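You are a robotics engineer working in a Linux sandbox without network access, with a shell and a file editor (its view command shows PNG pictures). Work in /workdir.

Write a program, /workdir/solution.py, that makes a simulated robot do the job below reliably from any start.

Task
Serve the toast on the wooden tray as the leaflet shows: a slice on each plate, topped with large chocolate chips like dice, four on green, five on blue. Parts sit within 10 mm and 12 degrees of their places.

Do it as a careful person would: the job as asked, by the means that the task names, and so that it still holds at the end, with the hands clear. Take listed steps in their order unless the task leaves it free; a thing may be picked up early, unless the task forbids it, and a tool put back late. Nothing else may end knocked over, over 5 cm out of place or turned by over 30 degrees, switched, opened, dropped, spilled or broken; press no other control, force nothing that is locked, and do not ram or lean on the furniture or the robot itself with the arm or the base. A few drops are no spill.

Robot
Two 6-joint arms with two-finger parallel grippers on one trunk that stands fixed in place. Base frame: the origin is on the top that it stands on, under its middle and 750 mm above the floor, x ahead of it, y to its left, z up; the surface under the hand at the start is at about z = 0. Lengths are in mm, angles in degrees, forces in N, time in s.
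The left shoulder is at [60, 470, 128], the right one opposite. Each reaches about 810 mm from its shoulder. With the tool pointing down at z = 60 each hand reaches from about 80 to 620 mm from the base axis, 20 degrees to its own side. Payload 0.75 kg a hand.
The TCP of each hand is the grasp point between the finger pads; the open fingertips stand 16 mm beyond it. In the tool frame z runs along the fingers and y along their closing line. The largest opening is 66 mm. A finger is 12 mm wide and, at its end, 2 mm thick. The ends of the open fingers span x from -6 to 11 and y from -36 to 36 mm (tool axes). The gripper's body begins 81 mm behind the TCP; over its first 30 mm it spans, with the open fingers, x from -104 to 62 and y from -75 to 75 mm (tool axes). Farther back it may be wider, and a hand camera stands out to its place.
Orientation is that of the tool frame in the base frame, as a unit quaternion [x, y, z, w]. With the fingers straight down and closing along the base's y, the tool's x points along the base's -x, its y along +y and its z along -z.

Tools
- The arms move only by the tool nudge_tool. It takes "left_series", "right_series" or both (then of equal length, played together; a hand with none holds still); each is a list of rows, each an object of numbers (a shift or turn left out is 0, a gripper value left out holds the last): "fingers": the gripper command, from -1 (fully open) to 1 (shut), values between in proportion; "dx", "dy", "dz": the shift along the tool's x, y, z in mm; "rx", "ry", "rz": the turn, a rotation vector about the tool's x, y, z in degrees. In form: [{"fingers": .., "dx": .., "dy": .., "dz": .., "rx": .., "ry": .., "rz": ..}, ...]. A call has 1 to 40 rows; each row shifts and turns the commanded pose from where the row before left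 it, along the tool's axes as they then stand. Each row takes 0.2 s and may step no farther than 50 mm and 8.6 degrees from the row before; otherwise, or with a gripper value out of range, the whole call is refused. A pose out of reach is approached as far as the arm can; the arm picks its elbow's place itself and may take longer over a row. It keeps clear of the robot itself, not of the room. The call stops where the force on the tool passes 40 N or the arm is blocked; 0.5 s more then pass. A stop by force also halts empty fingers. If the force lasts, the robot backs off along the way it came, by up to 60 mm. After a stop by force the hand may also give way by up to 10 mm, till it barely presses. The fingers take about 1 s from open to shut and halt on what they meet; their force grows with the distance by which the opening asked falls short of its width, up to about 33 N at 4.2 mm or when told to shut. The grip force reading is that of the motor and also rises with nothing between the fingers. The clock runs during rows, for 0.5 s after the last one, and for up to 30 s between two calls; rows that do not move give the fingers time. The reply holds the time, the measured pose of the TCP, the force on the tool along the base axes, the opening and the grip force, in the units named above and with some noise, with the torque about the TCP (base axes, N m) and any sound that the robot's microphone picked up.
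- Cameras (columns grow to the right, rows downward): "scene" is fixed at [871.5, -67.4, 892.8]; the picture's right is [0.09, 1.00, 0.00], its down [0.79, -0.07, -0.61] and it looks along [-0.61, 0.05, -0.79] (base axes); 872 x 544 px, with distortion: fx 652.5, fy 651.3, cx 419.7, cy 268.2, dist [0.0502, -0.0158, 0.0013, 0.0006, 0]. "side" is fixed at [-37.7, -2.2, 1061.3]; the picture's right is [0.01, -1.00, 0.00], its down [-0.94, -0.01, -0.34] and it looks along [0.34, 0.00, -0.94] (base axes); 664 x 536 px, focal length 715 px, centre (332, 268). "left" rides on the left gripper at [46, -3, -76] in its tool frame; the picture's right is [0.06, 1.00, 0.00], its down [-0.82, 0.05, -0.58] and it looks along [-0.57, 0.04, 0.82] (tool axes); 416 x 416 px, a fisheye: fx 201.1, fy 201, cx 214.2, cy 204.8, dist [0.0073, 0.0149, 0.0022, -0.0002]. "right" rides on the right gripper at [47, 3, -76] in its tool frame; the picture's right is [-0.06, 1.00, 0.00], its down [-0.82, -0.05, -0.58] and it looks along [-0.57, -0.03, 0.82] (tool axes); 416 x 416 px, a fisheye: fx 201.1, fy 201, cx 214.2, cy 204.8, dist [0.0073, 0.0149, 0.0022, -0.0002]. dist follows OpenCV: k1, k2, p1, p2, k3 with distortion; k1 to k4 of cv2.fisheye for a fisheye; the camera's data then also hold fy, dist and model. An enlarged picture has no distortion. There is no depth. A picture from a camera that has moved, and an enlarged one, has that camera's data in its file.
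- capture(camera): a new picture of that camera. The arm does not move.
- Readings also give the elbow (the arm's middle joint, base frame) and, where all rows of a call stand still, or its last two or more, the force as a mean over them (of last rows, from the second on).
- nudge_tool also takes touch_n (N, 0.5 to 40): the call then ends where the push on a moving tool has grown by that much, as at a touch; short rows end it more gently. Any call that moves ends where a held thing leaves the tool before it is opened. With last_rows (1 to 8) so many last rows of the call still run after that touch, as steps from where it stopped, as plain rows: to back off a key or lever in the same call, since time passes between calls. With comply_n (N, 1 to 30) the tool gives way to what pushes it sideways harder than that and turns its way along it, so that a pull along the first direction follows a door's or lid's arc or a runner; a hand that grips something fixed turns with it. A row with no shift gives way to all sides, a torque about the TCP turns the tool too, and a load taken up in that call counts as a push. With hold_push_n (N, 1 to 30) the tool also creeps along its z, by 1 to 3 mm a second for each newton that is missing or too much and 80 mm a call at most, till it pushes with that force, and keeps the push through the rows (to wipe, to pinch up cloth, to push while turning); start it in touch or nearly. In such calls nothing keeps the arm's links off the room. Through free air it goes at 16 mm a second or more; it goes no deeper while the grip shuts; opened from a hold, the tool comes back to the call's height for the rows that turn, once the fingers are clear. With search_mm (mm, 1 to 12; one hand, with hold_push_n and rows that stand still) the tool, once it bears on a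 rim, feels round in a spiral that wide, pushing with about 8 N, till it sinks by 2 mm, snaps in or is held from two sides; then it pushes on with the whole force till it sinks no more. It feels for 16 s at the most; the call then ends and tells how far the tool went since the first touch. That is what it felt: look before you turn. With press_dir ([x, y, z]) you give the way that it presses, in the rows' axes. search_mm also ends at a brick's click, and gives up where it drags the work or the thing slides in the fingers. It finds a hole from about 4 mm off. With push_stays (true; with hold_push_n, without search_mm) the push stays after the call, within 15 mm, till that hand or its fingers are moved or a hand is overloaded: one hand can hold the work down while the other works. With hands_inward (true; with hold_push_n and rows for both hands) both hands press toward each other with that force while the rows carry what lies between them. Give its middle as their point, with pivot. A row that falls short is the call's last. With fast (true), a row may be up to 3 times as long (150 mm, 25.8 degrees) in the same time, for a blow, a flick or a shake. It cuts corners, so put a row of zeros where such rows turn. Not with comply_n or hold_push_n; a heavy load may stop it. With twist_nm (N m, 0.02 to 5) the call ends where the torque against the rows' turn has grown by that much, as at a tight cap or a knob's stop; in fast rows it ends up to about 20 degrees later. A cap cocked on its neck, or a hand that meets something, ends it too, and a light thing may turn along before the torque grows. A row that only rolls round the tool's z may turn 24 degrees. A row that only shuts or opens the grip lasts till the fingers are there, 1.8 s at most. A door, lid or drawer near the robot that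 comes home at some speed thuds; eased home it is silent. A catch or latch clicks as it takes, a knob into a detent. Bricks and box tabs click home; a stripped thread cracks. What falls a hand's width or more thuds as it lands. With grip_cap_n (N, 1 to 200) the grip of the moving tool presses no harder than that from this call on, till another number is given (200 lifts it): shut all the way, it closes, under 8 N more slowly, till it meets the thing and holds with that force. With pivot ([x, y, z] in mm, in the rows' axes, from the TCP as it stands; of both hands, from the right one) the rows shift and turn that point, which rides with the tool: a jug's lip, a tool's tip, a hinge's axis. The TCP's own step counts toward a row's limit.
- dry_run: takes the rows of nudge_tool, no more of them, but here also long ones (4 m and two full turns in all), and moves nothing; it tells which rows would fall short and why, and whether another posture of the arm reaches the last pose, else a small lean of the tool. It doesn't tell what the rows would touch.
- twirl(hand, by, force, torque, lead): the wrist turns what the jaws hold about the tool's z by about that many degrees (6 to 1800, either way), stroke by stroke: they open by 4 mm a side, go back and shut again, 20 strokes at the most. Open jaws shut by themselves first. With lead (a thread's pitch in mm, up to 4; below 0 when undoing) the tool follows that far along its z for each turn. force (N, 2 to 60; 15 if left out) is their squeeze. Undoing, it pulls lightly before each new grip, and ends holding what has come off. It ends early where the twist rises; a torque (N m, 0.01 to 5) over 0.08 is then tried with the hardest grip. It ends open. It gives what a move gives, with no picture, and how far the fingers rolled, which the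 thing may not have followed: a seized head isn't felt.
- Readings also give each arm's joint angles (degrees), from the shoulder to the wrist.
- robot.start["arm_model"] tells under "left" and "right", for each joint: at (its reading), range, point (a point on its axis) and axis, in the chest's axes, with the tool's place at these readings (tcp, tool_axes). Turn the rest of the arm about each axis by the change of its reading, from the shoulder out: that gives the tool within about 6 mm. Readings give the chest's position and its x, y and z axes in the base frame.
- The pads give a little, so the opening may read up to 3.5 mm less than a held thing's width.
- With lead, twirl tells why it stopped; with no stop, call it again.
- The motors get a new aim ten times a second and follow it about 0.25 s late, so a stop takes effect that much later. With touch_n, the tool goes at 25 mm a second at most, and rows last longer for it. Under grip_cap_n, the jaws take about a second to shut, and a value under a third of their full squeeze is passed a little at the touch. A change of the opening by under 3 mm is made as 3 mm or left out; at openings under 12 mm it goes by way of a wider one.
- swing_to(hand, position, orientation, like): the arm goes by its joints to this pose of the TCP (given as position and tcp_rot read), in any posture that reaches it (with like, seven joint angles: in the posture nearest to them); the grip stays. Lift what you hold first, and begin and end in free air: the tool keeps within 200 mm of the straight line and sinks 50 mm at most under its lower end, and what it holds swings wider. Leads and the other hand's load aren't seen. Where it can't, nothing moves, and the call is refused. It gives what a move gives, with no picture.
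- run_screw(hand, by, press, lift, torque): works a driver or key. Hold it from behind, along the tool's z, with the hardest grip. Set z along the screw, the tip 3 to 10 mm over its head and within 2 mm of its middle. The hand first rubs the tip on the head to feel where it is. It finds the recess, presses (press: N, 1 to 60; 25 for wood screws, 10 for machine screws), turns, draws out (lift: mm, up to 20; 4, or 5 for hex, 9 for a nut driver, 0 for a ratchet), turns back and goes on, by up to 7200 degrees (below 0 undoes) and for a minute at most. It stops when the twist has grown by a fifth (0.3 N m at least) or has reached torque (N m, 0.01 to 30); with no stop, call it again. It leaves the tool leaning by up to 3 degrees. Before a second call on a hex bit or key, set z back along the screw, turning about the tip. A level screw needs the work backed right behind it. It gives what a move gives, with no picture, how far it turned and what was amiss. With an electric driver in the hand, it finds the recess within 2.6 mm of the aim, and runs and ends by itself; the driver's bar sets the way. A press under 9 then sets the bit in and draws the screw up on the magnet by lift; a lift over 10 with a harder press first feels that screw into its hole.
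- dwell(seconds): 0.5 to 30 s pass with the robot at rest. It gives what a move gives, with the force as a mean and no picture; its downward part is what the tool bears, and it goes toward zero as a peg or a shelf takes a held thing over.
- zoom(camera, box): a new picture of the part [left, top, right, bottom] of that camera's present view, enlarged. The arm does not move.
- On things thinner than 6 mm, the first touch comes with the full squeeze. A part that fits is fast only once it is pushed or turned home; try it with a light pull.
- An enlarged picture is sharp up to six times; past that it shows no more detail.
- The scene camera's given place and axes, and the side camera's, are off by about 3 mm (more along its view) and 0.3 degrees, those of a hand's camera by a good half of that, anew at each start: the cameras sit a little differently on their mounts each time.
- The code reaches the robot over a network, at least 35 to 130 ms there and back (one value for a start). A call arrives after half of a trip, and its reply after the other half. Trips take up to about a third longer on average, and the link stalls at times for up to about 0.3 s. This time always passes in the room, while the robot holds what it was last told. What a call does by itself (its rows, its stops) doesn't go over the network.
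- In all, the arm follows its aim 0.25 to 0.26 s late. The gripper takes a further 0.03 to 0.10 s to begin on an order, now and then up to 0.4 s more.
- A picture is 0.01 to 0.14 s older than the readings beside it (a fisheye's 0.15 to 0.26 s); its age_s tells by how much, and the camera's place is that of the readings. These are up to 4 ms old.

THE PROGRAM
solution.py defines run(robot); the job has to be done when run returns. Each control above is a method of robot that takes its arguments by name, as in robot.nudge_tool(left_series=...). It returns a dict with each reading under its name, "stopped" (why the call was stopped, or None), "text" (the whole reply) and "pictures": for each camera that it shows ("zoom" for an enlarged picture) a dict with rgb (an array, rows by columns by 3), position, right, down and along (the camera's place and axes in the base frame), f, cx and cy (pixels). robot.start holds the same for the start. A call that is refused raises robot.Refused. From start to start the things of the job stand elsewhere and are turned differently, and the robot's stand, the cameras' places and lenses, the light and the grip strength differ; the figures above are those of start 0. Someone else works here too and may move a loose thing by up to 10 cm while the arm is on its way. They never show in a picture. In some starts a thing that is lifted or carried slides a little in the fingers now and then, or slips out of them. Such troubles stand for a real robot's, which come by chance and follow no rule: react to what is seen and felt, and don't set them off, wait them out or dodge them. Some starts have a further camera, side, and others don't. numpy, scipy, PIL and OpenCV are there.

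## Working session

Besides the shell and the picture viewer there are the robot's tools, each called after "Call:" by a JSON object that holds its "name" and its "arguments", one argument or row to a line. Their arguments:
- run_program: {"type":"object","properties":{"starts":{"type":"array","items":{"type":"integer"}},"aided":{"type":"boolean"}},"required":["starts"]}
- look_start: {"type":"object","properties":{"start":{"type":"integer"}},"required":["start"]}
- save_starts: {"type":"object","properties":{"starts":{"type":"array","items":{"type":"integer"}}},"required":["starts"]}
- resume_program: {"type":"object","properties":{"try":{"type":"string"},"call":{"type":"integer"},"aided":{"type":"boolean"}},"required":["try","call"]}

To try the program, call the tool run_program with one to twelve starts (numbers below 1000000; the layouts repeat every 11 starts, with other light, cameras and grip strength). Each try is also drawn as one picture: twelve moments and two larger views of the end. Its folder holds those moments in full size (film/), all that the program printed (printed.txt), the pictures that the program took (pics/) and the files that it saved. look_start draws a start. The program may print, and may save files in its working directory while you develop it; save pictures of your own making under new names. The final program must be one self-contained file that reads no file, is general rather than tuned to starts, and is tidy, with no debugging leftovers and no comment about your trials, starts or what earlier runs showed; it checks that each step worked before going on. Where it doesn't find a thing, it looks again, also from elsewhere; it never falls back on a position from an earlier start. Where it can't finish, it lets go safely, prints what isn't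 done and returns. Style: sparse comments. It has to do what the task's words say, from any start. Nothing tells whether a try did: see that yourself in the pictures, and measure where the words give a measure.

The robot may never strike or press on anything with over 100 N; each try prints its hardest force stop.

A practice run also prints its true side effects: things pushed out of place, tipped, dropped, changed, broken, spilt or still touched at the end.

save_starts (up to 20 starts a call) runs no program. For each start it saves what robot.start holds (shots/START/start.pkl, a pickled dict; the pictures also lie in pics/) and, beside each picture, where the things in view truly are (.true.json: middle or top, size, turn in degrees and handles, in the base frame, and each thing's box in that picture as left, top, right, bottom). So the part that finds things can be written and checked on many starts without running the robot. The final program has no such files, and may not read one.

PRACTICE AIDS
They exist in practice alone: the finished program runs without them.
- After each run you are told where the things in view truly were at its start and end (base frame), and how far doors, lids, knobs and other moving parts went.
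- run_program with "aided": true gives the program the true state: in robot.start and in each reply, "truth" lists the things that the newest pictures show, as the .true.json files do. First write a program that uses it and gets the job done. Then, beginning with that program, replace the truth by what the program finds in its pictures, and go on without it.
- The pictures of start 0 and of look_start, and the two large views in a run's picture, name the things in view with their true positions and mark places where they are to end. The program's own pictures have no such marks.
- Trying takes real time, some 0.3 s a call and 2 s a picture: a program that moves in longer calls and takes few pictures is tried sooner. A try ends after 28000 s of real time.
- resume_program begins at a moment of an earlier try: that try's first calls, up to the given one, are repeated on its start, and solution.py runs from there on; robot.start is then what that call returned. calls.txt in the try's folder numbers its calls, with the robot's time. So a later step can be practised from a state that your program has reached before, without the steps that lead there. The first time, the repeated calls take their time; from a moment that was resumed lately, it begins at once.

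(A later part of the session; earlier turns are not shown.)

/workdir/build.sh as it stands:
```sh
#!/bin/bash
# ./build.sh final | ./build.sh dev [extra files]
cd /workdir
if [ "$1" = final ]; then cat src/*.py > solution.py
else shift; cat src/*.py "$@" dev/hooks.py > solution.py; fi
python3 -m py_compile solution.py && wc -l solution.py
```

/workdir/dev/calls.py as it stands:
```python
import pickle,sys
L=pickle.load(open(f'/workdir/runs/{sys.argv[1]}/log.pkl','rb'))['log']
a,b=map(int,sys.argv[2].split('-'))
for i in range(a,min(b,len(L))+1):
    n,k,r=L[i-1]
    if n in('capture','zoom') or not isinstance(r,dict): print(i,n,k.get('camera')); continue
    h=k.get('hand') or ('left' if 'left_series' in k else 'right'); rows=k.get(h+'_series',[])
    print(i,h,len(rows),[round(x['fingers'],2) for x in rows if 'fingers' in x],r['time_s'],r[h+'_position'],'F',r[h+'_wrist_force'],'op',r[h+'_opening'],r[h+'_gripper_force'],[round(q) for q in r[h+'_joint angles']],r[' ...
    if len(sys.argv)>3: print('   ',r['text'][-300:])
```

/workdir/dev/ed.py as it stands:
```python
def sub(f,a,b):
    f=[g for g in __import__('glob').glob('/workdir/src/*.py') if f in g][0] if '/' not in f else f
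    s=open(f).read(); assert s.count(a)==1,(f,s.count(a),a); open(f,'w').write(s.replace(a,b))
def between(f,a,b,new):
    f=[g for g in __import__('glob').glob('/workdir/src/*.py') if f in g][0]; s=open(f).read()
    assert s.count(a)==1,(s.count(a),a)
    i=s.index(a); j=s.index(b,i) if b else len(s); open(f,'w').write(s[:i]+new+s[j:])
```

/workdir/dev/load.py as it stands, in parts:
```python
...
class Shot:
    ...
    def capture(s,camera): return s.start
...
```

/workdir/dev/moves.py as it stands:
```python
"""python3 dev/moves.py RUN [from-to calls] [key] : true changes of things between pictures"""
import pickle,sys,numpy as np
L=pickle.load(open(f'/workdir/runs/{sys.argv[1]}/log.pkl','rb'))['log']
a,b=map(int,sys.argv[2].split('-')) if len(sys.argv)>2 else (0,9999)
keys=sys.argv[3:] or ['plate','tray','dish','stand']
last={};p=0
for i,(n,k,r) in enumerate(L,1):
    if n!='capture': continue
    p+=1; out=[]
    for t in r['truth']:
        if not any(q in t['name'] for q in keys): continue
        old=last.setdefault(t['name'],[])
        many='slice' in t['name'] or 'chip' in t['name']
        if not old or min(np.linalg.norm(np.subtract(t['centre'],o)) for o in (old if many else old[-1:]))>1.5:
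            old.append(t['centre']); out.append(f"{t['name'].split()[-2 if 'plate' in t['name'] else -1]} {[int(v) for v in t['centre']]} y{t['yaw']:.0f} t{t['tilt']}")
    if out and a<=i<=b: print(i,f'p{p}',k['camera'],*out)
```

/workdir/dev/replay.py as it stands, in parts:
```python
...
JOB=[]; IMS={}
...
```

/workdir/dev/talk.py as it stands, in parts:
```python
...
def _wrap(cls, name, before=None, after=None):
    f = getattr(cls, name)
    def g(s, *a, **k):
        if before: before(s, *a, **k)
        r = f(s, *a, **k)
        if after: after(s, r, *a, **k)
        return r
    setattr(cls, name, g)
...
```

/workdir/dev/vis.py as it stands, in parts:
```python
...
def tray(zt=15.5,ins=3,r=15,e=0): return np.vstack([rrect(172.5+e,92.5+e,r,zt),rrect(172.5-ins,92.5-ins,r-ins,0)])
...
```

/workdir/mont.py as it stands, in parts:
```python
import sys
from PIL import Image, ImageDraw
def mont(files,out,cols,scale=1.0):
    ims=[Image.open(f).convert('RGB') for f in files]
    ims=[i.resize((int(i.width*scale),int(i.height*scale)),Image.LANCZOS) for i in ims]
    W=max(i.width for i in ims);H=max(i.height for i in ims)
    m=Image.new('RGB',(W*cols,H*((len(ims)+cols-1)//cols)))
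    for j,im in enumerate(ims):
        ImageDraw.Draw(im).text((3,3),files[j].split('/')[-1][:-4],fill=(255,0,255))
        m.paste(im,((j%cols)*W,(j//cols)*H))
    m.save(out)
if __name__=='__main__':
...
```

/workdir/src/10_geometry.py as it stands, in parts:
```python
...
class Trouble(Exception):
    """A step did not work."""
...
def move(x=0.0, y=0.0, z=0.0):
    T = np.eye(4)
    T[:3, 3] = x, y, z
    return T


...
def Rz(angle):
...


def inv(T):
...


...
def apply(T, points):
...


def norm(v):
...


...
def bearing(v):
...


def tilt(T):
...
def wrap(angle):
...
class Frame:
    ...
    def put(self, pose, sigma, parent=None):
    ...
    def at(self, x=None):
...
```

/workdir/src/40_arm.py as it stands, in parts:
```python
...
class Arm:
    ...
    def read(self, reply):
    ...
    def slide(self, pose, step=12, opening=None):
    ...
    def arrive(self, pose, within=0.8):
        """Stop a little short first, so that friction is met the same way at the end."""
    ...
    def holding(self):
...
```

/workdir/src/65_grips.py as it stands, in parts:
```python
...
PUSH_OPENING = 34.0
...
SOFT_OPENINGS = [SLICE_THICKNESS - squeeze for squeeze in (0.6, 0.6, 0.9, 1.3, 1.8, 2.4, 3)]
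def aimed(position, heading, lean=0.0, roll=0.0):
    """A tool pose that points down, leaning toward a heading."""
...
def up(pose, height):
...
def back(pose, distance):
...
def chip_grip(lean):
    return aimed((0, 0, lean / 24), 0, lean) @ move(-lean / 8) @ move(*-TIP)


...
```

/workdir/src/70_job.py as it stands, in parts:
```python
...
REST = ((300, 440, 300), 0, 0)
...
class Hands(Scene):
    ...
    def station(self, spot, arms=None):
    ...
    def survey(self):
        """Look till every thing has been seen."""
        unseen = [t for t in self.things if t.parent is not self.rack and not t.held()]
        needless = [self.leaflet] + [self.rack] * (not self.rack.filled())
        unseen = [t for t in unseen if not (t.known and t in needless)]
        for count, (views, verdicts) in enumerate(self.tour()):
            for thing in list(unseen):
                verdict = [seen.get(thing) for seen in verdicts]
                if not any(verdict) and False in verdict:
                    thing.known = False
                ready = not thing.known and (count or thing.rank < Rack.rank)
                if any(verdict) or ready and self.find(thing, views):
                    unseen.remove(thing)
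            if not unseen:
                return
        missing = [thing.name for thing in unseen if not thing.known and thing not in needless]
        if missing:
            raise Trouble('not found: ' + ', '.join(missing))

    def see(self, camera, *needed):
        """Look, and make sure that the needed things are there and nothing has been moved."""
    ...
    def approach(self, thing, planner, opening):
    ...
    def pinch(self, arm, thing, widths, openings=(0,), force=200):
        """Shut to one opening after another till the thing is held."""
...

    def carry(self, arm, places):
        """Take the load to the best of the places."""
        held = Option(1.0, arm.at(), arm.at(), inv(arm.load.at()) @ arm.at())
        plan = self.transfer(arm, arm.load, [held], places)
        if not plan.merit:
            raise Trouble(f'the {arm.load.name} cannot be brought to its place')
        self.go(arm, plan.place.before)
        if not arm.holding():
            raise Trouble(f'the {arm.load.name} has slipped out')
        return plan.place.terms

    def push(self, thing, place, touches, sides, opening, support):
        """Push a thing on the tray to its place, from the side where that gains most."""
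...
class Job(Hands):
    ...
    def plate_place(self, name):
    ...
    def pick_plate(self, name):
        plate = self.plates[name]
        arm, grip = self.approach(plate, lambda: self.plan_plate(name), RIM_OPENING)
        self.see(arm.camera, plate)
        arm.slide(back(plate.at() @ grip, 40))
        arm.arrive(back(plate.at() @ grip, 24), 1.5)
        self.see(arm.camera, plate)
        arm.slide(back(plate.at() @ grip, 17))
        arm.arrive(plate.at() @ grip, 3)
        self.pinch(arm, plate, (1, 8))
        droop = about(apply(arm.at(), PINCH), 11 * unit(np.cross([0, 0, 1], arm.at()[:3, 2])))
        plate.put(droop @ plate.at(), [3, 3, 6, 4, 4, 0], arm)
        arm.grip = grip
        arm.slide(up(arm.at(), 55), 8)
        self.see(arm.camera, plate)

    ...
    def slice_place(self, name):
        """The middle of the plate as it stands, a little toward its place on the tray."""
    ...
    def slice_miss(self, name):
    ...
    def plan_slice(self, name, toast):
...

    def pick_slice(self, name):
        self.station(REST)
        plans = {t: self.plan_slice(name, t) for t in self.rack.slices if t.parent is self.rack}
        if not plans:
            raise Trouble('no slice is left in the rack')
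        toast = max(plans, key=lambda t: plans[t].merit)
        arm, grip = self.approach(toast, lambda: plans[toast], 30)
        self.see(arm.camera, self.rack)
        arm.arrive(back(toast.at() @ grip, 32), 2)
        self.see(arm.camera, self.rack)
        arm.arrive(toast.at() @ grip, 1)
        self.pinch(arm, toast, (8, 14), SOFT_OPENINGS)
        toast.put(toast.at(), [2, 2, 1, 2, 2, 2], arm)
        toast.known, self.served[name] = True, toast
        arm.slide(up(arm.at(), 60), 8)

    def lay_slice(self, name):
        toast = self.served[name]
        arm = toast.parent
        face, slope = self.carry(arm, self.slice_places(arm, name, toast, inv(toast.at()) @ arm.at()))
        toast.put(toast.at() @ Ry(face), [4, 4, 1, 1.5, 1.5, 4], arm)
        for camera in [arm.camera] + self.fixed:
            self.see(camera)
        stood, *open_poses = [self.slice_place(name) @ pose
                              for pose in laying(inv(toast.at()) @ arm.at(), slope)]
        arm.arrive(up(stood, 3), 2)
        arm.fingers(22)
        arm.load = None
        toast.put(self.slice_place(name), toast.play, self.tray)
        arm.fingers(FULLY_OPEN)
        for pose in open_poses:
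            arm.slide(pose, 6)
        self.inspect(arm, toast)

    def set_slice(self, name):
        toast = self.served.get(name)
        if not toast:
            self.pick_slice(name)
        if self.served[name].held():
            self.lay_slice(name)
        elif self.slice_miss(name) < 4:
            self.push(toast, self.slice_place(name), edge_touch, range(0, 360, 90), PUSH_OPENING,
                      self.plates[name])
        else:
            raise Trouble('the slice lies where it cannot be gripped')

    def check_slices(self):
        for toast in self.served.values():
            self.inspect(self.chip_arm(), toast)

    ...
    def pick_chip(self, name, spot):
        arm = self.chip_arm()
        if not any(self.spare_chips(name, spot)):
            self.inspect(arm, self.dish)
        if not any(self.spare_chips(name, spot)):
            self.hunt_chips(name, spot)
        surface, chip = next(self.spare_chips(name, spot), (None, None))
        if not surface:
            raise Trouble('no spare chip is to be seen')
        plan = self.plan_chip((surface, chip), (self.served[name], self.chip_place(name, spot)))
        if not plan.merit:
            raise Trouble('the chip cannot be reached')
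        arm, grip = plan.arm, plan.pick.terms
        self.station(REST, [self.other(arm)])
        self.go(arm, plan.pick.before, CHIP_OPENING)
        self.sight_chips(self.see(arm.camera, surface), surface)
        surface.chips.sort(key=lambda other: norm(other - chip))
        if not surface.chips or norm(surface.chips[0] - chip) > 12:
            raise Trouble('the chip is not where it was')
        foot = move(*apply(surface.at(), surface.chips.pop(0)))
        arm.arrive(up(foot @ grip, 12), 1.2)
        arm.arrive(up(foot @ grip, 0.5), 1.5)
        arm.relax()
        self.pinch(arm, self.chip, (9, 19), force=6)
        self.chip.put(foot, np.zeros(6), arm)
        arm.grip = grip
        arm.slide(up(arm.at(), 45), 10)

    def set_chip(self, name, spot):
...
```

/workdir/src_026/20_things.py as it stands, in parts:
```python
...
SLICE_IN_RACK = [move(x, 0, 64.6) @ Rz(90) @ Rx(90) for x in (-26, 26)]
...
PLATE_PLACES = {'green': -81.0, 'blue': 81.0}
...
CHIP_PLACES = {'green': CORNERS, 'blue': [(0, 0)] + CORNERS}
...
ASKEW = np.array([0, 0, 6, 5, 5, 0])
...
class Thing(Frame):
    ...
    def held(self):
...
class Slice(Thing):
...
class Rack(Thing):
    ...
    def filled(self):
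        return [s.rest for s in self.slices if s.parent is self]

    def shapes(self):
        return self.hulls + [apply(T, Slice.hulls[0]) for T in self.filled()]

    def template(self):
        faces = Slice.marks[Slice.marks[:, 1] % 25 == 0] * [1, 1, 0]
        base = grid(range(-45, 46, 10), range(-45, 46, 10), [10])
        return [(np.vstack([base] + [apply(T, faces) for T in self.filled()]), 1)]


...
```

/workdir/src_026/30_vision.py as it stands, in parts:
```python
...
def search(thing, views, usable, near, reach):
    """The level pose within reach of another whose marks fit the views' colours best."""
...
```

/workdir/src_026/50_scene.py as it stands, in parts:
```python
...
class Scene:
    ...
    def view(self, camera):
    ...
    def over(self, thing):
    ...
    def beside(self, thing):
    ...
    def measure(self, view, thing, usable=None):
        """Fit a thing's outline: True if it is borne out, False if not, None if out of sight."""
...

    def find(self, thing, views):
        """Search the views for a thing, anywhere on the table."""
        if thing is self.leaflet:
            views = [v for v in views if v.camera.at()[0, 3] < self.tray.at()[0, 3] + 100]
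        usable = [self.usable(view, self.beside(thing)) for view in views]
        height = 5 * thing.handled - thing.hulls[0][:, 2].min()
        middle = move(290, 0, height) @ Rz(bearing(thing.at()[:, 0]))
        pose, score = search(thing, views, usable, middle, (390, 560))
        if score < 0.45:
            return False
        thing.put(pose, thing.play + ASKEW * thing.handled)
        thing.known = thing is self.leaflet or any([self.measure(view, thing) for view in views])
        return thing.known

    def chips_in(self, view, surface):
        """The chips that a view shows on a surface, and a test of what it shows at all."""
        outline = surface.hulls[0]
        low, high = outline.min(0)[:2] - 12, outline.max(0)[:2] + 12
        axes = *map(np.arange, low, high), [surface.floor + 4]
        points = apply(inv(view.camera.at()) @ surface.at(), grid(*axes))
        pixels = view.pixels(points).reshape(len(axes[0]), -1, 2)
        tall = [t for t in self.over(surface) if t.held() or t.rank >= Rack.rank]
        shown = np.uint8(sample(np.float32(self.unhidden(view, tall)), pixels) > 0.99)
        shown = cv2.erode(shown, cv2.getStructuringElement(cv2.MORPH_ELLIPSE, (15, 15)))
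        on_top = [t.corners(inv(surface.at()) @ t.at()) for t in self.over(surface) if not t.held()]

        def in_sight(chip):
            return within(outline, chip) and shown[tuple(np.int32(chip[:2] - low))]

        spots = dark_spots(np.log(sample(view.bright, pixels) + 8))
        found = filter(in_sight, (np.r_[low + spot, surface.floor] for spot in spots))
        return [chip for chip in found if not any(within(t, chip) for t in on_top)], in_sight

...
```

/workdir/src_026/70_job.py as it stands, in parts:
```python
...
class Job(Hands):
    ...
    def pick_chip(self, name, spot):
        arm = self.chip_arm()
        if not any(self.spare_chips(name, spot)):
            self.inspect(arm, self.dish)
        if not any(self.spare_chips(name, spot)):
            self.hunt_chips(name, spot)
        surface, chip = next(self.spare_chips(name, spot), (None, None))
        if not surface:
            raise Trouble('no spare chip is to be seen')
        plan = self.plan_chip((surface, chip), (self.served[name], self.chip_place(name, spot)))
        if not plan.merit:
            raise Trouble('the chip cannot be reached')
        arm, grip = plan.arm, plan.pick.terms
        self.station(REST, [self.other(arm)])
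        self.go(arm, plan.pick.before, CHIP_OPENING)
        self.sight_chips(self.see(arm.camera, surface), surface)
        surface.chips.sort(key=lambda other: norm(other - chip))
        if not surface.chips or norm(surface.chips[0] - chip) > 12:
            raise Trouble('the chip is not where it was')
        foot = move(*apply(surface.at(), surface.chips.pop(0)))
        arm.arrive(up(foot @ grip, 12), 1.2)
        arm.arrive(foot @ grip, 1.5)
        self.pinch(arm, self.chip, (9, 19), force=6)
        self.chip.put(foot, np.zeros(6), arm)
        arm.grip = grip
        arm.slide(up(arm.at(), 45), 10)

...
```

```bash
cd /workdir && python3 dev/calls.py 028_start12 84-113 | cut -c1-150; python3 dev/calls.py 027_start12 89-104 | cut -c1-150
```

```text
84 capture left
85 left 5 [] 193.2 [402.9, 347.9, 151.7] F [0.8, 1.2, 1.8] op 30.0 0.0 [11, 0, 0, 107, 18, 70, 93] 
86 left 2 [] 194.3 [403.8, 344.9, 146.4] F [0.8, 0.0, 1.4] op 30.0 0.1 [11, 0, 0, 107, 18, 69, 93] 
87 capture left
88 left 4 [] 196.2 [403.8, 338.7, 122.2] F [0.7, 0.0, 1.9] op 30.0 0.1 [12, 2, 0, 110, 18, 65, 93] 
89 left 2 [] 197.3 [403.1, 337.4, 114.3] F [0.8, 0.4, 1.5] op 30.0 0.0 [12, 3, 0, 111, 19, 64, 92] 
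90 left 2 [] 198.3 [403.8, 336.8, 114.2] F [1.7, -0.5, -1.0] op 30.0 0.1 [12, 3, 0, 111, 19, 63, 92] 
91 left 2 [] 199.4 [403.3, 337.2, 115.4] F [0.3, -0.3, -2.0] op 30.0 0.1 [12, 3, 0, 110, 18, 64, 92] 
92 left 2 [0.65] 200.6 [403.5, 337.1, 115.9] F [0.3, -0.3, -2.8] op 11.6 1.7 [12, 3, 0, 110, 18, 64, 93] 
93 left 1 [] 201.5 [403.5, 337.1, 115.9] F [0.1, 0.8, -0.4] op 11.6 1.6 [12, 3, 0, 110, 18, 64, 93] 
94 left 1 [] 202.3 [403.5, 337.1, 115.9] F [0.0, 0.1, 0.4] op 11.6 1.8 [12, 3, 0, 110, 18, 64, 93] 
95 left 1 [] 203.1 [403.5, 337.1, 115.9] F [-0.1, 0.5, -0.1] op 11.6 1.5 [12, 3, 0, 110, 18, 64, 93] 
96 left 11 [] 205.9 [403.5, 334.9, 175.6] F [-0.1, -0.9, -0.9] op 10.9 0.1 [13, 0, 0, 102, 17, 75, 96] 
97 left 40 [] 214.9 [287.2, 102.1, 259.8] F [4.5, -4.0, 1.0] op 10.9 0.0 [43, 23, 0, 61, 39, 111, 141] 
98 left 10 [] 217.6 [288.0, 100.0, 147.4] F [0.7, 0.3, 1.8] op 10.9 0.1 [43, 25, 0, 79, 36, 94, 129] 
99 left 1 [] 218.4 [288.1, 100.0, 147.4] F [1.1, -0.1, 1.2] op 10.9 0.0 [43, 25, 0, 79, 36, 94, 129] 
100 left 1 [] 219.3 [288.1, 100.0, 147.4] F [0.3, -0.3, 1.3] op 10.9 0.1 [43, 25, 0, 79, 36, 94, 129] 
101 left 1 [] 220.1 [288.1, 100.0, 147.4] F [0.1, -0.4, 1.1] op 10.9 0.1 [43, 25, 0, 79, 36, 94, 129] 
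102 left 1 [] 220.9 [288.1, 100.0, 147.4] F [0.2, 0.1, 1.8] op 10.9 0.0 [43, 25, 0, 79, 36, 94, 129] 
103 left 1 [] 221.8 [288.0, 100.0, 147.4] F [-0.1, -0.1, 0.6] op 10.9 0.1 [43, 25, 0, 79, 36, 94, 129] 
104 left 1 [] 222.6 [288.0, 100.0, 147.4] F [0.7, -0.7, 1.3] op 10.9 0.2 [43, 25, 0, 79, 36, 94, 129] 
105 left 2 [0.25] 223.9 [288.5, 100.1, 147.0] F [0.1, -0.1, 1.2] op 25.1 0.2 [43, 25, 0, 79, 36, 94, 129] 
106 left 6 [] 225.7 [306.9, 107.0, 170.1] F [-3.0, 1.9, -1.2] op 25.1 0.0 [41, 26, 0, 73, 36, 100, 130] 
107 left 8 [] 227.9 [307.8, 107.0, 210.9] F [-0.1, 0.0, -2.1] op 25.1 0.3 [41, 26, 0, 66, 36, 106, 134] 
108 left 8 [] 230.2 [306.5, 109.1, 250.5] F [-4.0, 2.2, -1.1] op 25.1 0.1 [41, 25, 0, 59, 38, 112, 139] 
109 right 1 [] 231.0 [309.7, -450.3, 298.1] F [0.5, 0.7, -1.6] op 65.7 0.0 [8, -20, 0, 97, -4, 102, 11] 
110 right 1 [] 231.8 [309.7, -450.3, 298.1] F [-0.1, -0.4, -2.2] op 65.7 0.1 [8, -20, 0, 97, -4, 102, 11] 
111 right 1 [] 232.6 [309.7, -450.3, 298.1] F [-0.4, 1.3, -1.6] op 65.7 0.1 [8, -20, 0, 97, -4, 102, 11] 
112 left 37 [-1.0] 240.7 [239.1, 241.4, 328.4] F [2.5, -2.2, 3.1] op 66.0 0.0 [50, -11, 0, 83, 2, 107, -19] 
113 right 17 [-1.0] 244.8 [247.3, -250.2, 330.0] F [-1.3, -2.1, -1.8] op 65.7 0.0 [52, -11, 0, 82, -4, 108, -16] 
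89 left 2 [] 197.2 [403.2, 337.5, 115.2] F [1.1, -0.8, 1.8] op 30.0 0.1 [12, 3, 0, 111, 18, 63, 93] 
90 left 2 [0.65] 198.9 [403.0, 336.3, 115.5] F [0.6, -0.3, 0.8] op 11.9 0.6 [12, 3, 0, 111, 19, 63, 92] 
91 left 1 [] 199.5 [403.0, 336.3, 115.5] F [0.3, 0.4, 0.6] op 11.6 1.3 [12, 3, 0, 111, 19, 63, 92] stopped in row 1 (left hand): the held thing left t
92 left 1 [] 200.3 [403.0, 336.3, 115.5] F [0.7, -0.3, 0.0] op 11.6 1.6 [12, 3, 0, 111, 19, 63, 92] 
93 left 1 [] 201.2 [403.0, 336.3, 115.5] F [0.9, 0.0, -0.1] op 11.6 1.4 [12, 3, 0, 111, 19, 63, 92] 
94 left 11 [] 204.0 [401.8, 335.2, 172.3] F [-0.2, -0.5, -2.2] op 11.6 1.2 [13, 0, 0, 103, 17, 74, 96] 
95 left 0 [] 205.0 [402.0, 335.1, 176.1] F [2.5, 0.2, -1.4] op 11.6 1.2 [13, -1, 0, 103, 17, 74, 96] 
96 left 40 [] 213.8 [288.0, 100.6, 261.4] F [4.5, -4.4, 2.2] op 11.6 1.5 [43, 24, 0, 60, 39, 111, 141] 
97 left 10 [] 216.5 [290.4, 99.5, 148.9] F [0.5, -0.6, 0.7] op 11.6 1.6 [43, 25, 0, 79, 36, 94, 129] 
98 capture scene
99 capture left
100 capture scene
101 capture side
102 left 5 [] 220.1 [290.7, 100.5, 115.0] F [-0.5, -0.1, 1.4] op 11.6 1.6 [43, 27, 0, 82, 35, 90, 126] 
103 capture scene
104 left 2 [] 221.3 [288.8, 100.7, 108.7] F [0.5, -0.4, 0.2] op 11.6 1.3 [43, 28, 0, 83, 35, 89, 125] 
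```

```bash
cd /workdir && grep -l "held thing left\|slipped" runs/*/printed.txt | while read f; do echo $f $(grep -c "held thing left\|slipped" $f) $(grep "slipped\|looking again" $f | grep "slipped\|held thing" | head -3 | cut -c1-70 | tr '\n' '|'); done; grep -n "STOPPED\|SOUND" runs/023_start3/printed.txt | cut -c1-150
```

```text
runs/010_start1/printed.txt 2
runs/015_start1/printed.txt 4 chip 1 on green: the right arm was stopped: stopped in row 4 (right ha|chip 2 on green: the right arm was stopped: stopped in row 2 (right ha|
runs/016_start1/printed.txt 1
runs/016_start8/printed.txt 1
runs/019_start8/printed.txt 2 slice on the blue plate: the left arm was stopped: stopped in row 2 (l|
runs/023_start3/printed.txt 2
runs/025_start1/printed.txt 1
runs/027_start12/printed.txt 1
runs/028_start12/printed.txt 1 slice on the green plate: the slice has slipped out; looking again|
1:STOPPED 34 stopped in row 16 (left hand): the held thing left the tool; the commanded pose is now the measured one
```

```bash
cd /workdir && python3 dev/calls.py 023_start3 28-35 | cut -c1-120; python3 dev/moves.py 023_start3 0-60 green | cut -c1-200; python3 - <<'EOF'
import pickle,glob
for f in sorted(glob.glob('/workdir/runs/0[12]*/log.pkl')):
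    try: L=pickle.load(open(f,'rb'))['log']
    except Exception: continue
    for i,(n,k,r) in enumerate(L):
        if isinstance(r,dict) and r.get('stopped') and 'left the tool' in r['stopped']:
            side='left' if 'left_series' in k else 'right'
            p=[x[2] for x in L[:i] if isinstance(x[2],dict) and side+'_opening' in x[2]][-1]
            rows=k[side+'_series']
            print(f.split('/')[-2],i+1,r['stopped'][11:18],'of',len(rows),[x['fingers'] for x in rows if 'fingers' in x],'z',p[side+'_position'][2],'->',r[side+'_position'][2],'op',p[side+'_opening'],p[side+'_gripper_force'],'->',r[side+'_opening'],r[side+'_gripper_force'])
EOF
```

```text
28 left 2 [1.0] 72.1 [261.0, 358.4, 17.6] F [1.5, 2.9, 9.1] op 3.2 33.0 [0, 11, 0, 135, 36, 69, -65] 
29 left 1 [] 72.9 [261.0, 358.4, 17.6] F [1.9, 2.0, 9.4] op 3.2 33.2 [0, 11, 0, 135, 36, 69, -65] 
30 left 1 [] 73.7 [261.0, 358.4, 17.6] F [0.7, 1.7, 8.5] op 3.2 32.9 [0, 11, 0, 135, 36, 69, -64] 
31 left 1 [] 74.5 [261.0, 358.4, 17.6] F [1.3, 2.2, 9.3] op 3.2 33.1 [0, 11, 0, 135, 36, 69, -64] 
32 left 10 [] 77.1 [262.0, 356.9, 72.6] F [0.3, -0.5, -2.5] op 2.2 32.9 [1, 2, 0, 132, 34, 79, -58] 
33 capture left
34 left 40 [] 81.9 [287.9, 282.9, 158.0] F [-2.9, 0.9, 0.3] op 0.0 25.5 [13, -2, 0, 118, 41, 86, -38] stopped in row 16 
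1 p1 left green [208, 301, 10] y-27 t0
33 p13 left green [210, 301, 53] y-28 t9
015_start1 286 row 4 ( of 7 [] z 26.9 -> 53.1 op 13.7 4.9 -> 0.0 0.1
015_start1 335 row 2 ( of 2 [1.0] z 28.2 -> 27.0 op 23.9 0.1 -> 0.0 7.6
016_start1 36 row 2 ( of 2 [np.float64(0.696969696969697)] z 118.1 -> 118.1 op 18.2 0.0 -> 9.5 24.6
016_start8 33 row 2 ( of 2 [np.float64(0.696969696969697)] z 94.8 -> 94.7 op 18.2 0.0 -> 12.9 0.1
019_start8 158 row 2 ( of 2 [0.6727272727272727] z 110.7 -> 109.9 op 30.1 0.1 -> 11.5 1.5
023_start3 34 row 16  of 40 [] z 72.6 -> 158.0 op 2.2 32.9 -> 0.0 25.5
025_start1 85 row 1 ( of 1 [] z 24.5 -> 24.8 op 56.6 2.9 -> 46.0 0.0
027_start12 91 row 1 ( of 1 [] z 115.5 -> 115.5 op 11.9 0.6 -> 11.6 1.3
```

```bash
cd /workdir && cat runs/023_start3/printed.txt | cut -c1-200; python3 - <<'EOF'
import pickle
L=pickle.load(open('/workdir/runs/023_start3/log.pkl','rb'))['log']
print(len(L)); print(L[33][2]['text'][:900])
EOF
ls runs/023_start3/film | tail -3; python3 mont.py 2 0.7 $(ls runs/023_start3/film/*.png | tail -2)
```

```text
STOPPED 34 stopped in row 16 (left hand): the held thing left the tool; the commanded pose is now the measured one
CRASH Trouble('the left arm was stopped: stopped in row 16 (left hand): the held thing left the tool; the commanded pose is now the measured one') ['run:1627', 'carry:1244', 'go:1161', 'follow:745', '
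calls 34 pics 13 time 81.9
34
time_s: 81.9
left_position: [287.9, 282.9, 158.0]
left_tcp_rot: [0.319, 0.869, -0.366, -0.1]
left_wrist_force: [-2.9, 0.9, 0.3]
left_ft_torque: [0.03, 0.04, -0.08]
left_opening: 0.0
left_gripper_force: 25.5
left_joint angles: [13.3, -2.3, 0.0, 118.0, 40.7, 86.1, -38.1]
left_elbow: [106.0, 458.9, 430.1]
right_position: [303.8, -439.4, 296.8]
right_tcp_rot: [-0.016, 1.0, -0.01, 0.011]
right_wrist_force: [0.8, -0.6, 1.0]
right_ft_torque: [-0.04, -0.14, 0.01]
right_opening: 65.9
right_gripper_force: 0.1
right_joint angles: [8.1, -20.8, 0.0, 97.9, -1.2, 101.8, 5.9]
right_elbow: [10.2, -477.1, 430.0]
left joints allow a turn about the tool's z of: [130.0, -210.0]
chest position: [-0.1, 0.1, 128.0]
chest axes: [[1.0, 0.0, 0.0], [0.0, 1.0, 0.0], [0.0, 0.0, 1.0]]
stopped in row 16 (left hand): the held thing left the tool; the commanded pose is now the measured one
09_72s.png
10_77s.png
11_82s.png
```

View /workdir/pics/m.png

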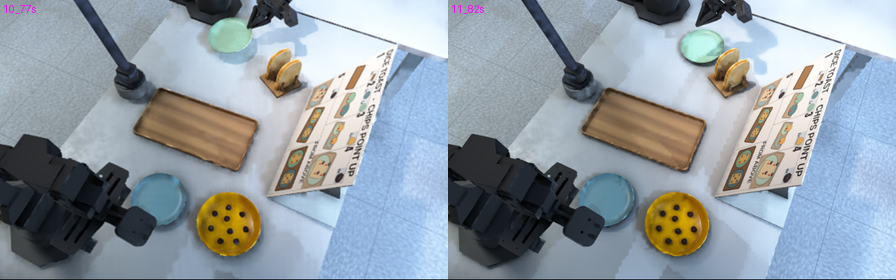

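```bash
cd /workdir && cat dev/replay.py dev/load.py
```

```text
"""python3 dev/replay.py RUN [x-file] : re-run the program on a run's recorded replies"""
exec(open('/workdir/dev/load.py').read())
class Replay:
    replay=True
    class Refused(Exception): pass
    def __init__(s,d):
        L=pickle.load(open(f'{d}/log.pkl','rb')); s.start=L['start']; s.log=L['log']; s.i=0
        s.files=sorted((f for f in glob.glob(f'{d}/pics/*.png') if '/000_' not in f),key=lambda f:int(f.split('/')[-1].split('_')[0])); k=0
        for name,kw,r in s.log:
            if isinstance(r,dict) and r['pictures']: r['file']=s.files[k] if k<len(s.files) else None; k+=1; r['pic']=k
    def __getattr__(s,name):
        def call(**kw):
            pic=name in('capture','zoom')
            if pic:
                while s.i<len(s.log) and s.log[s.i][0] not in('capture','zoom'):
                    if isinstance(s.log[s.i][2],dict):
                        for a in JOB[0].arms: a.read(s.log[s.i][2])
                    s.i+=1
            if s.i>=len(s.log): raise SystemExit('log ends')
            n,k,r=s.log[s.i]
            if not pic and n in('capture','zoom'): return dict(s.lastmove,stopped=None)
            s.i+=1
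            if isinstance(r,tuple): raise s.Refused(*r)
            if pic:
                if k['camera']!=kw['camera']: raise SystemExit(f'diverged at {s.i}')
                r=dict(r,pictures={c:dict(p,rgb=cv2.imread(r['file'])[...,::-1]) for c,p in r['pictures'].items()})
            else: s.lastmove=r
            return r
        return call
JOB=[]; IMS={}
_i=Scene.__init__
def _init(s,r): JOB.append(s); _i(s,r)
Scene.__init__=_init
_v=Scene.view; _last=[]
def flush(s):
    for n,v in _last:
        if not WANT or n in WANT: im=overlay(s,v); cv2.putText(im,str(n),(4,16),0,.55,(255,255,0),2); IMS[n]=im
    _last.clear()
def _view(s,c):
    v=_v(s,c); _last.append((s.robot.n,v)); return v
Scene.view=_view
_s=Arm.send
def _send(a,*p,**k): flush(JOB[0]); return _s(a,*p,**k)
Arm.send=_send
def parse(a): return [n for p in a.split(',') for n in (range(int(p.split('-')[0]),int(p.split('-')[-1])+1))]
if __name__=='__main__':
    WANT=parse(sys.argv[2])
    for f in sys.argv[3:]+['/workdir/dev/hooks.py']: exec(compile(open(f).read(),f,'exec'))
    try: run(Replay('/workdir/runs/'+sys.argv[1]))
    except SystemExit as e: print(e)
    flush(JOB[0]); ims=[cv2.resize(i,(416,260),interpolation=cv2.INTER_AREA) if i.shape[1]>416 and any(j.shape[1]==416 for j in IMS.values()) and len(IMS)>4 else i for i in IMS.values()]
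    if ims: sheet(ims,4 if max(i.shape[1] for i in ims)==416 else 2)
import glob,pickle,json,sys,time
for _f in sorted(glob.glob('/workdir/src/*.py')): exec(compile(open(_f).read(),_f,'exec'))
np.set_printoptions(precision=1, suppress=True, linewidth=220)
time.sleep=lambda s:None
def truth(s):
    th={}
    for f in glob.glob(f'/workdir/shots/{s}/pics/*.true.json'):
        for t in json.load(open(f))['things']: th[(t['name'],tuple(t['centre']))]=t
    return list(th.values())
class Shot:
    Refused=Exception
    def __init__(s,n): s.start=pickle.load(open(f'/workdir/shots/{n}/start.pkl','rb'))
    def capture(s,camera): return s.start
def overlay(scene,view,k=1,mask=True):
    im=np.ascontiguousarray(view.lens['rgb']).copy()
    im=cv2.resize(im,None,fx=k,fy=k,interpolation=cv2.INTER_CUBIC)
    into=inv(view.camera.at())
    for t in scene.things:
        if t.known:
            for h in t.shapes():
                b=apply(into@t.at(),h)
                if unit(b)[:,2].max()>.1:
                    for u in view.pixels(silhouette(b,4)[0]):
                        u=np.int32(np.round((u+.5)*k-.5))
                        if 0<=u[0]<im.shape[1] and 0<=u[1]<im.shape[0]: cv2.circle(im,tuple(map(int,u)),1 if k>1 else 0,(255,0,255),-1)
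    if mask:
        m=cv2.resize(scene.robot_mask(view,0),None,fx=k,fy=k,interpolation=cv2.INTER_NEAREST)
        im[(m>0)&(cv2.erode(m,np.ones((3,3)))==0)]=(0,255,0)
    return im
def sheet(ims,cols,name='/workdir/pics/m.png',scale=1):
    h=max(i.shape[0] for i in ims); w=max(i.shape[1] for i in ims)
    S=np.zeros((h*((len(ims)+cols-1)//cols),w*cols,3),np.uint8)
    for n,i in enumerate(ims): S[n//cols*h:n//cols*h+i.shape[0],n%cols*w:n%cols*w+i.shape[1]]=i
    if scale!=1: S=cv2.resize(S,None,fx=scale,fy=scale,interpolation=cv2.INTER_AREA)
    cv2.imwrite(name,S[...,::-1])
```

```bash
cd /workdir && cat > /tmp/e.py <<'EOF'
exec(open('/workdir/dev/ed.py').read())
sub('65_', "aimed((0, 0, lean / 24), 0, lean)", "aimed((0, 0, 2.5 + lean / 36), 0, lean)")
sub('70_', "arm.arrive(up(foot @ grip, 0.5), 1.5)", "arm.arrive(foot @ grip, 1.5)")
between('50_', "    def find(self", "    def chips_in(", '''    def bears_out(self, views, thing, pose, sigma):
        thing.put(pose, sigma)
        verdicts = [self.measure(view, thing) for view in views]
        return verdicts.count(True) > verdicts.count(False) or thing is self.leaflet

    def find(self, thing, views):
        """Search the views for a thing, anywhere on the table; for a slice, first in its slot."""
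        if thing in self.rack.slices:
            slot = self.rack.at() @ SLICE_IN_RACK[self.rack.slices.index(thing)]
            if self.bears_out(views, thing, slot, [8, 3, 2, 3, 3, 6]):
                return True
        if thing is self.leaflet:
            views = [v for v in views if v.camera.at()[0, 3] < self.tray.at()[0, 3] + 100]
        usable = [self.usable(view, self.beside(thing)) for view in views]
        height = 5 * thing.handled - thing.hulls[0][:, 2].min()
        middle = move(290, 0, height) @ Rz(bearing(thing.at()[:, 0]))
        pose, score = search(thing, views, usable, middle, (390, 560))
        return score > 0.45 and self.bears_out(views, thing, pose, thing.play + ASKEW * thing.handled)

''')
sub('70_', '''                ready = not thing.known and (count or thing.rank < Rack.rank)
                if any(verdict) or ready and self.find(thing, views):
                    unseen.remove(thing)
''', '''                ready = not thing.known and (count or thing.rank < Rack.rank)
                if any(verdict) or ready and self.find(thing, views):
                    thing.known = True
                    unseen.remove(thing)
''')
between('70_', "    def pick_slice(", "    def lay_slice(", '''    def pick_slice(self, name, slices):
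        self.station(REST)
        plans = {toast: self.plan_slice(name, toast) for toast in slices}
        toast = max(plans, key=lambda t: plans[t].merit)
        arm, grip = self.approach(toast, lambda: plans[toast], 30)
        self.see(arm.camera, toast.parent or toast)
        arm.arrive(back(toast.at() @ grip, 32), 2)
        self.see(arm.camera, toast.parent or toast)
        arm.arrive(toast.at() @ grip, 1)
        self.pinch(arm, toast, (8, 14), SOFT_OPENINGS)
        toast.put(toast.at(), [2, 2, 1, 2, 2, 2], arm)
        toast.known, self.served[name] = True, toast
        self.lift(arm, 60)

''')
between('70_', "    def set_slice(", "    def check_slices(", '''    def set_slice(self, name):
        toast = self.served.get(name)
        if self.slice_miss(name) < 4:
            self.push(toast, self.slice_place(name), edge_touch, range(0, 360, 90), PUSH_OPENING,
                      self.plates[name])
        else:
            if not toast or not toast.held():
                self.pick_slice(name, [toast] if toast else self.rack.filled())
            self.lay_slice(name)

''')
sub('20_', "return [s.rest for s in self.slices if s.parent is self]", "return [s for s in self.slices if s.parent is self]")
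sub('20_', "[apply(T, Slice.hulls[0]) for T in self.filled()]", "[apply(s.rest, s.hulls[0]) for s in self.filled()]")
sub('20_', "[apply(T, faces) for T in self.filled()]", "[apply(s.rest, faces) for s in self.filled()]")
sub('70_', '''    def carry(self, arm, places):''', '''    def lift(self, arm, height):
        arm.slide(up(arm.at(), height), 8)
        if not arm.holding():
            raise Trouble(f'the {arm.load.name} has not come along')

    def carry(self, arm, places):''')
sub('70_', "        arm.slide(up(arm.at(), 55), 8)\n", "        self.lift(arm, 55)\n")
sub('70_', "        arm.slide(up(arm.at(), 45), 10)\n", "        self.lift(arm, 45)\n")
EOF
python3 /tmp/e.py; cat >> dev/talk.py <<'EOF'

_jobs = []
_wrap(Job, 'prepare', before=lambda s: _jobs.append(s))
_run0 = run
def run(robot):
    _run0(robot)
    s = _jobs[0]; th = {}
    for c in s.fixed + [a.camera for a in s.arms]:
        robot.capture(camera=c.name)
        for t in robot.truth or []: th[t['name'], tuple(t['centre'])] = t
    th = list(th.values()); get = lambda k, p: min((t for t in th if k in t['name']), key=lambda t: norm(np.subtract(t['centre'], p)))
    if not th: return
    tr = get('tray', 0); yaw = tr['yaw'] + 180 * (abs(wrap(tr['yaw'] - bearing(s.plate_place('blue')[:, 0]))) > 90); out = []
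    for n, u in PLATE_PLACES.items():
        P = move(*tr['centre'][:2]) @ Rz(yaw) @ move(u); p = get(n, 0); t = get('slice', apply(P, (0, 0, 23)))
        ty = t['yaw'] + 180 * (t['tilt'] > 90); S = move(*t['centre'][:2]) @ Rz(ty) @ move(y=-2.7)
        cs = [(get('chip', apply(S, (*q, 35))), q) for q in CHIP_PLACES[n]]
        d = lambda t, T, q=(0, 0): norm(apply(inv(T), t['centre'])[:2] - q)
        out.append(f"plate {d(p, P):.1f} slice {d(t, P, (0, 2.7)):.1f}/{d(p, S):.1f} y{wrap(ty - yaw):.0f} z{t['centre'][2]:.0f} chips {max(d(c, P, q) for c, q in cs):.1f}/{max(d(c, S, q) for c, q in cs):.1f} t{max(c['tilt'] for c, q in cs)}")
    print('END', ' | '.join(out))
EOF
python3 dev/replay.py 028_start12 27-30 2>&1 | tail -5
```

```text
slice on the green plate: the slice has not come along; looking again
Stopped: not found: slice
Not done: slice on the green plate, slice on the blue plate, chip 1 on green, chip 2 on green, chip 3 on green, chip 4 on green, chip 1 on blue, chip 2 on blue, chip 3 on blue, chip 4 on blue, chip 5 on blue
calls 147 pics 46 time 290.1
```

View /workdir/pics/m.png

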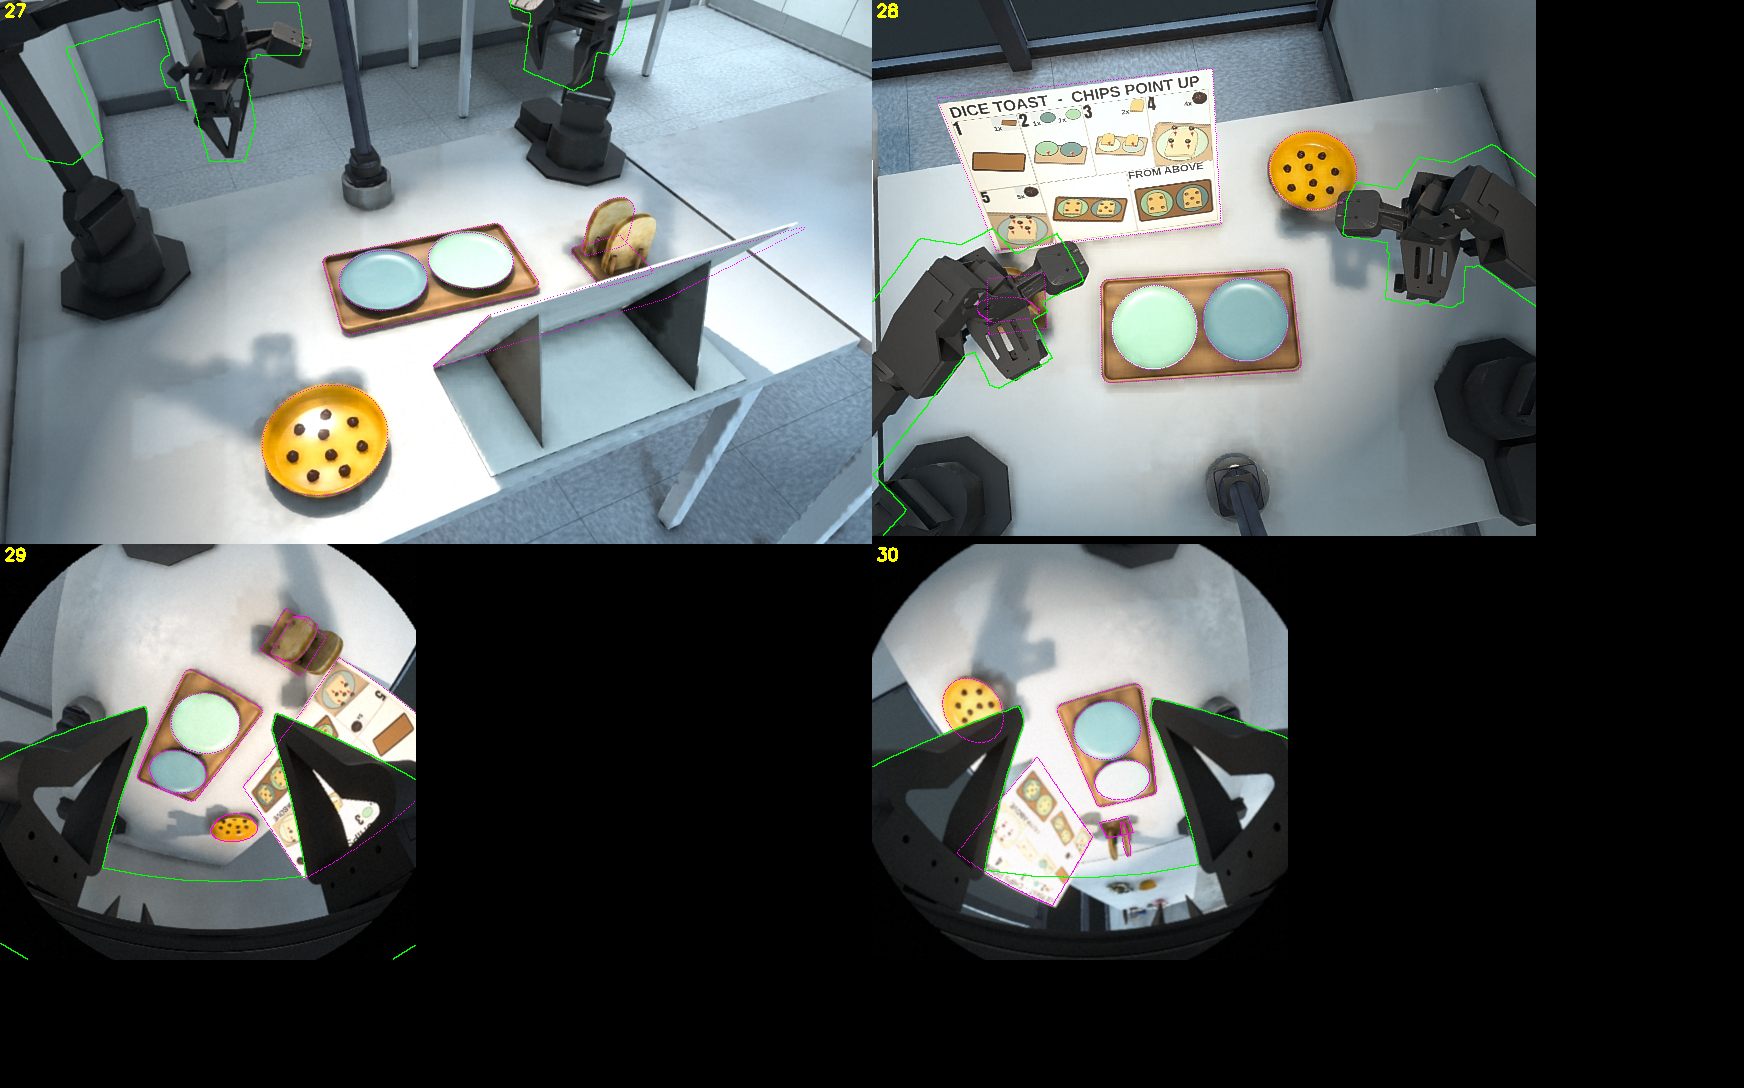

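```bash
cd /workdir && cat > /tmp/xf.py <<'EOF'
_fo=fit_outline
def fit_outline(view,thing,pose,spread,usable):
    f=_fo(view,thing,pose,spread,usable)
    if isinstance(thing,(Slice,Rack)) and JOB[0].robot.n>24:
        T=view.camera.at()@f.pose; print(JOB[0].robot.n,view.camera.name,thing.name,f'{f.support:.2f} n{f.count}',T[:3,3].round(),f't{tilt(T):.0f}')
    return f
EOF
python3 dev/replay.py 028_start12 33,37 /tmp/xf.py 2>&1 | head -48
```

```text
25 left rack 0.92 n96 [370. 328.  -4.] t1
26 left rack 0.92 n114 [371. 330.  -1.] t0
slice on the green plate: the slice has not come along; looking again
27 scene rack 0.68 n63 [372. 331.   1.] t0
27 scene rack 0.69 n64 [369. 332.  -1.] t0
28 side rack 1.25 n4 [372. 330.   1.] t0
29 left rack 0.73 n59 [373. 329.  -1.] t0
29 left rack 0.73 n59 [373. 329.  -1.] t0
30 right rack 0.56 n39 [371. 330.  -0.] t0
30 right rack 0.84 n38 [371. 333.   1.] t0
30 scene slice 1.00 n19 [398. 334.  66.] t91
30 side slice 0.00 n0 [398. 328.  65.] t90
30 left slice 1.08 n13 [398. 334.  64.] t89
30 right slice 1.00 n12 [397. 330.  65.] t88
30 scene slice 0.31 n54 [176.  14.  21.] t6
30 scene slice 0.31 n55 [168.  20.  17.] t1
30 side slice 0.29 n68 [184.  13.  10.] t1
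30 side slice 0.29 n68 [184.  13.   9.] t0
30 left slice 0.50 n28 [177.   7.  12.] t2
30 left slice 0.48 n27 [177.   5.  10.] t1
30 right slice 0.56 n25 [177.  17.  16.] t1
30 right slice 0.52 n25 [177.  23.  12.] t2
31 scene rack 0.68 n63 [372. 331.   1.] t0
31 scene rack 0.68 n63 [370. 332.  -1.] t0
32 side rack 1.00 n4 [373. 330.   1.] t0
33 left rack 0.73 n59 [373. 330.  -1.] t0
33 left rack 0.63 n67 [372. 330.  -0.] t0
34 right rack 0.56 n39 [372. 330.  -0.] t0
34 right rack 0.77 n39 [372. 337.   2.] t0
34 scene slice 1.00 n19 [398. 334.  66.] t91
34 side slice 0.00 n0 [398. 328.  65.] t90
34 left slice 1.08 n13 [398. 335.  64.] t89
34 right slice 1.00 n12 [397. 329.  65.] t88
34 scene slice 0.31 n54 [176.  14.  21.] t6
34 scene slice 0.27 n55 [168.  20.  17.] t1
34 side slice 0.31 n68 [184.  13.  10.] t1
34 side slice 0.26 n68 [185.  11.  10.] t0
34 left slice 0.46 n28 [177.   7.  12.] t2
34 left slice 0.52 n27 [177.   4.  11.] t1
34 right slice 0.56 n25 [176.  17.  15.] t1
34 right slice 0.52 n25 [178.  23.  11.] t2
35 scene rack 0.67 n63 [372. 331.   1.] t0
35 scene rack 0.14 n58 [355. 346.   0.] t0
36 side rack 1.00 n5 [373. 330.   1.] t0
37 left rack 0.73 n59 [373. 330.  -1.] t0
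37 left rack 0.61 n67 [372. 330.   0.] t0
38 right rack 0.59 n39 [372. 330.   0.] t0
38 right rack 0.77 n39 [372. 336.   2.] t0
```

```bash
cd /workdir && cat > /tmp/e.py <<'EOF'
exec(open('/workdir/dev/ed.py').read())
between('50_', "    def bears_out(self", "    def chips_in(", '''    def back_in_rack(self, toast, views):
        """A slice that slips out as it is lifted stands in its slot again."""
        slot = self.rack.at() @ SLICE_IN_RACK[self.rack.slices.index(toast)]
        spread = np.diag(np.square([8, 2, 2, 1, 1, 4]))
        fits = {view: fit_outline(view, toast, inv(view.camera.at()) @ slot, spread,
                                  self.usable(view, self.over(toast))) for view in views}
        credit = {view: (fit.support - 0.7) * fit.count for view, fit in fits.items()}
        if sum(credit.values()) > 8:
            view = max(views, key=credit.get)
            toast.put(view.camera.at() @ fits[view].pose, np.zeros(6), self.rack)
        return toast.parent is self.rack

    def find(self, thing, views):
        """Search the views for a thing, anywhere on the table."""
        if thing in self.rack.slices and self.back_in_rack(thing, views):
            return True
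        if thing is self.leaflet:
            views = [v for v in views if v.camera.at()[0, 3] < self.tray.at()[0, 3] + 100]
        usable = [self.usable(view, self.beside(thing)) for view in views]
        height = 5 * thing.handled - thing.hulls[0][:, 2].min()
        middle = move(290, 0, height) @ Rz(bearing(thing.at()[:, 0]))
        pose, score = search(thing, views, usable, middle, (390, 560))
        if score > 0.45:
            thing.put(pose, thing.play + ASKEW * thing.handled)
            verdicts = [thing is self.leaflet or self.measure(view, thing) for view in views]
            thing.known = verdicts.count(True) > verdicts.count(False)
        return thing.known

''')
sub('70_', '''                    thing.known = True
                    unseen.remove(thing)
''', '''                    unseen.remove(thing)
''')
sub('70_', '''        self.see(arm.camera, toast.parent or toast)
        arm.arrive(back(toast.at() @ grip, 32), 2)
        self.see(arm.camera, toast.parent or toast)
''', '''        landmark = toast if toast.known else self.rack
        self.see(arm.camera, landmark)
        arm.arrive(back(toast.at() @ grip, 32), 2)
        self.see(arm.camera, landmark)
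''')
EOF
python3 /tmp/e.py; python3 dev/replay.py 028_start12 27 /tmp/xf.py 2>&1 | tail -8 | cut -c1-200; python3 - <<'EOF'
import cv2,glob
ims=[cv2.imread(f) for f in sorted(glob.glob('/workdir/runs/027_start4/film/*.png'))]
a=ims[-1]; print(a.shape)
import numpy as np
cv2.imwrite('/workdir/pics/m.png',np.hstack([cv2.resize(i[120:240,235:355],None,fx=3,fy=3,interpolation=cv2.INTER_CUBIC) for i in (ims[0],ims[5],ims[-1])]))
EOF
```

```text
30 right rack 0.56 n39 [371. 330.  -0.] t0
30 right rack 0.84 n38 [371. 333.   1.] t0
30 scene slice 1.00 n18 [398. 334.  66.] t90
30 side slice 0.00 n0 [398. 328.  65.] t90
30 left slice 1.00 n13 [397. 334.  64.] t90
30 right slice 1.00 n12 [397. 330.  65.] t90
calls 121 pics 30 time 254.1
diverged at 124
(400, 640, 3)
```

View /workdir/pics/m.png

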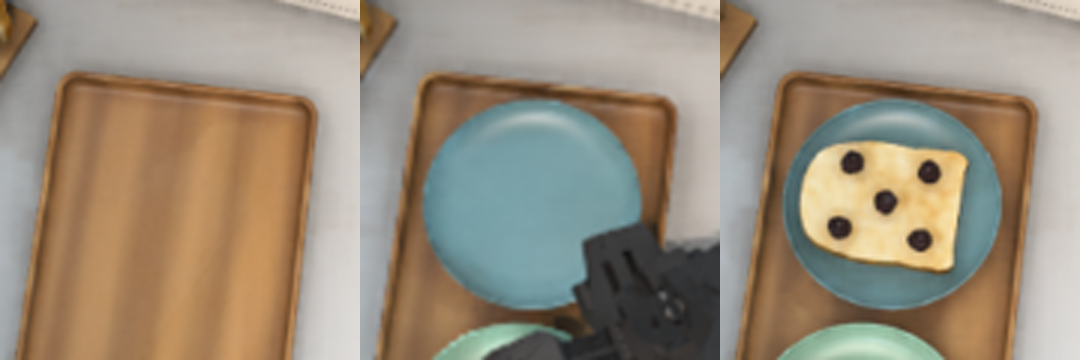

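```bash
cd /workdir && ./build.sh dev dev/talk.py
```

```text
1870 solution.py
```

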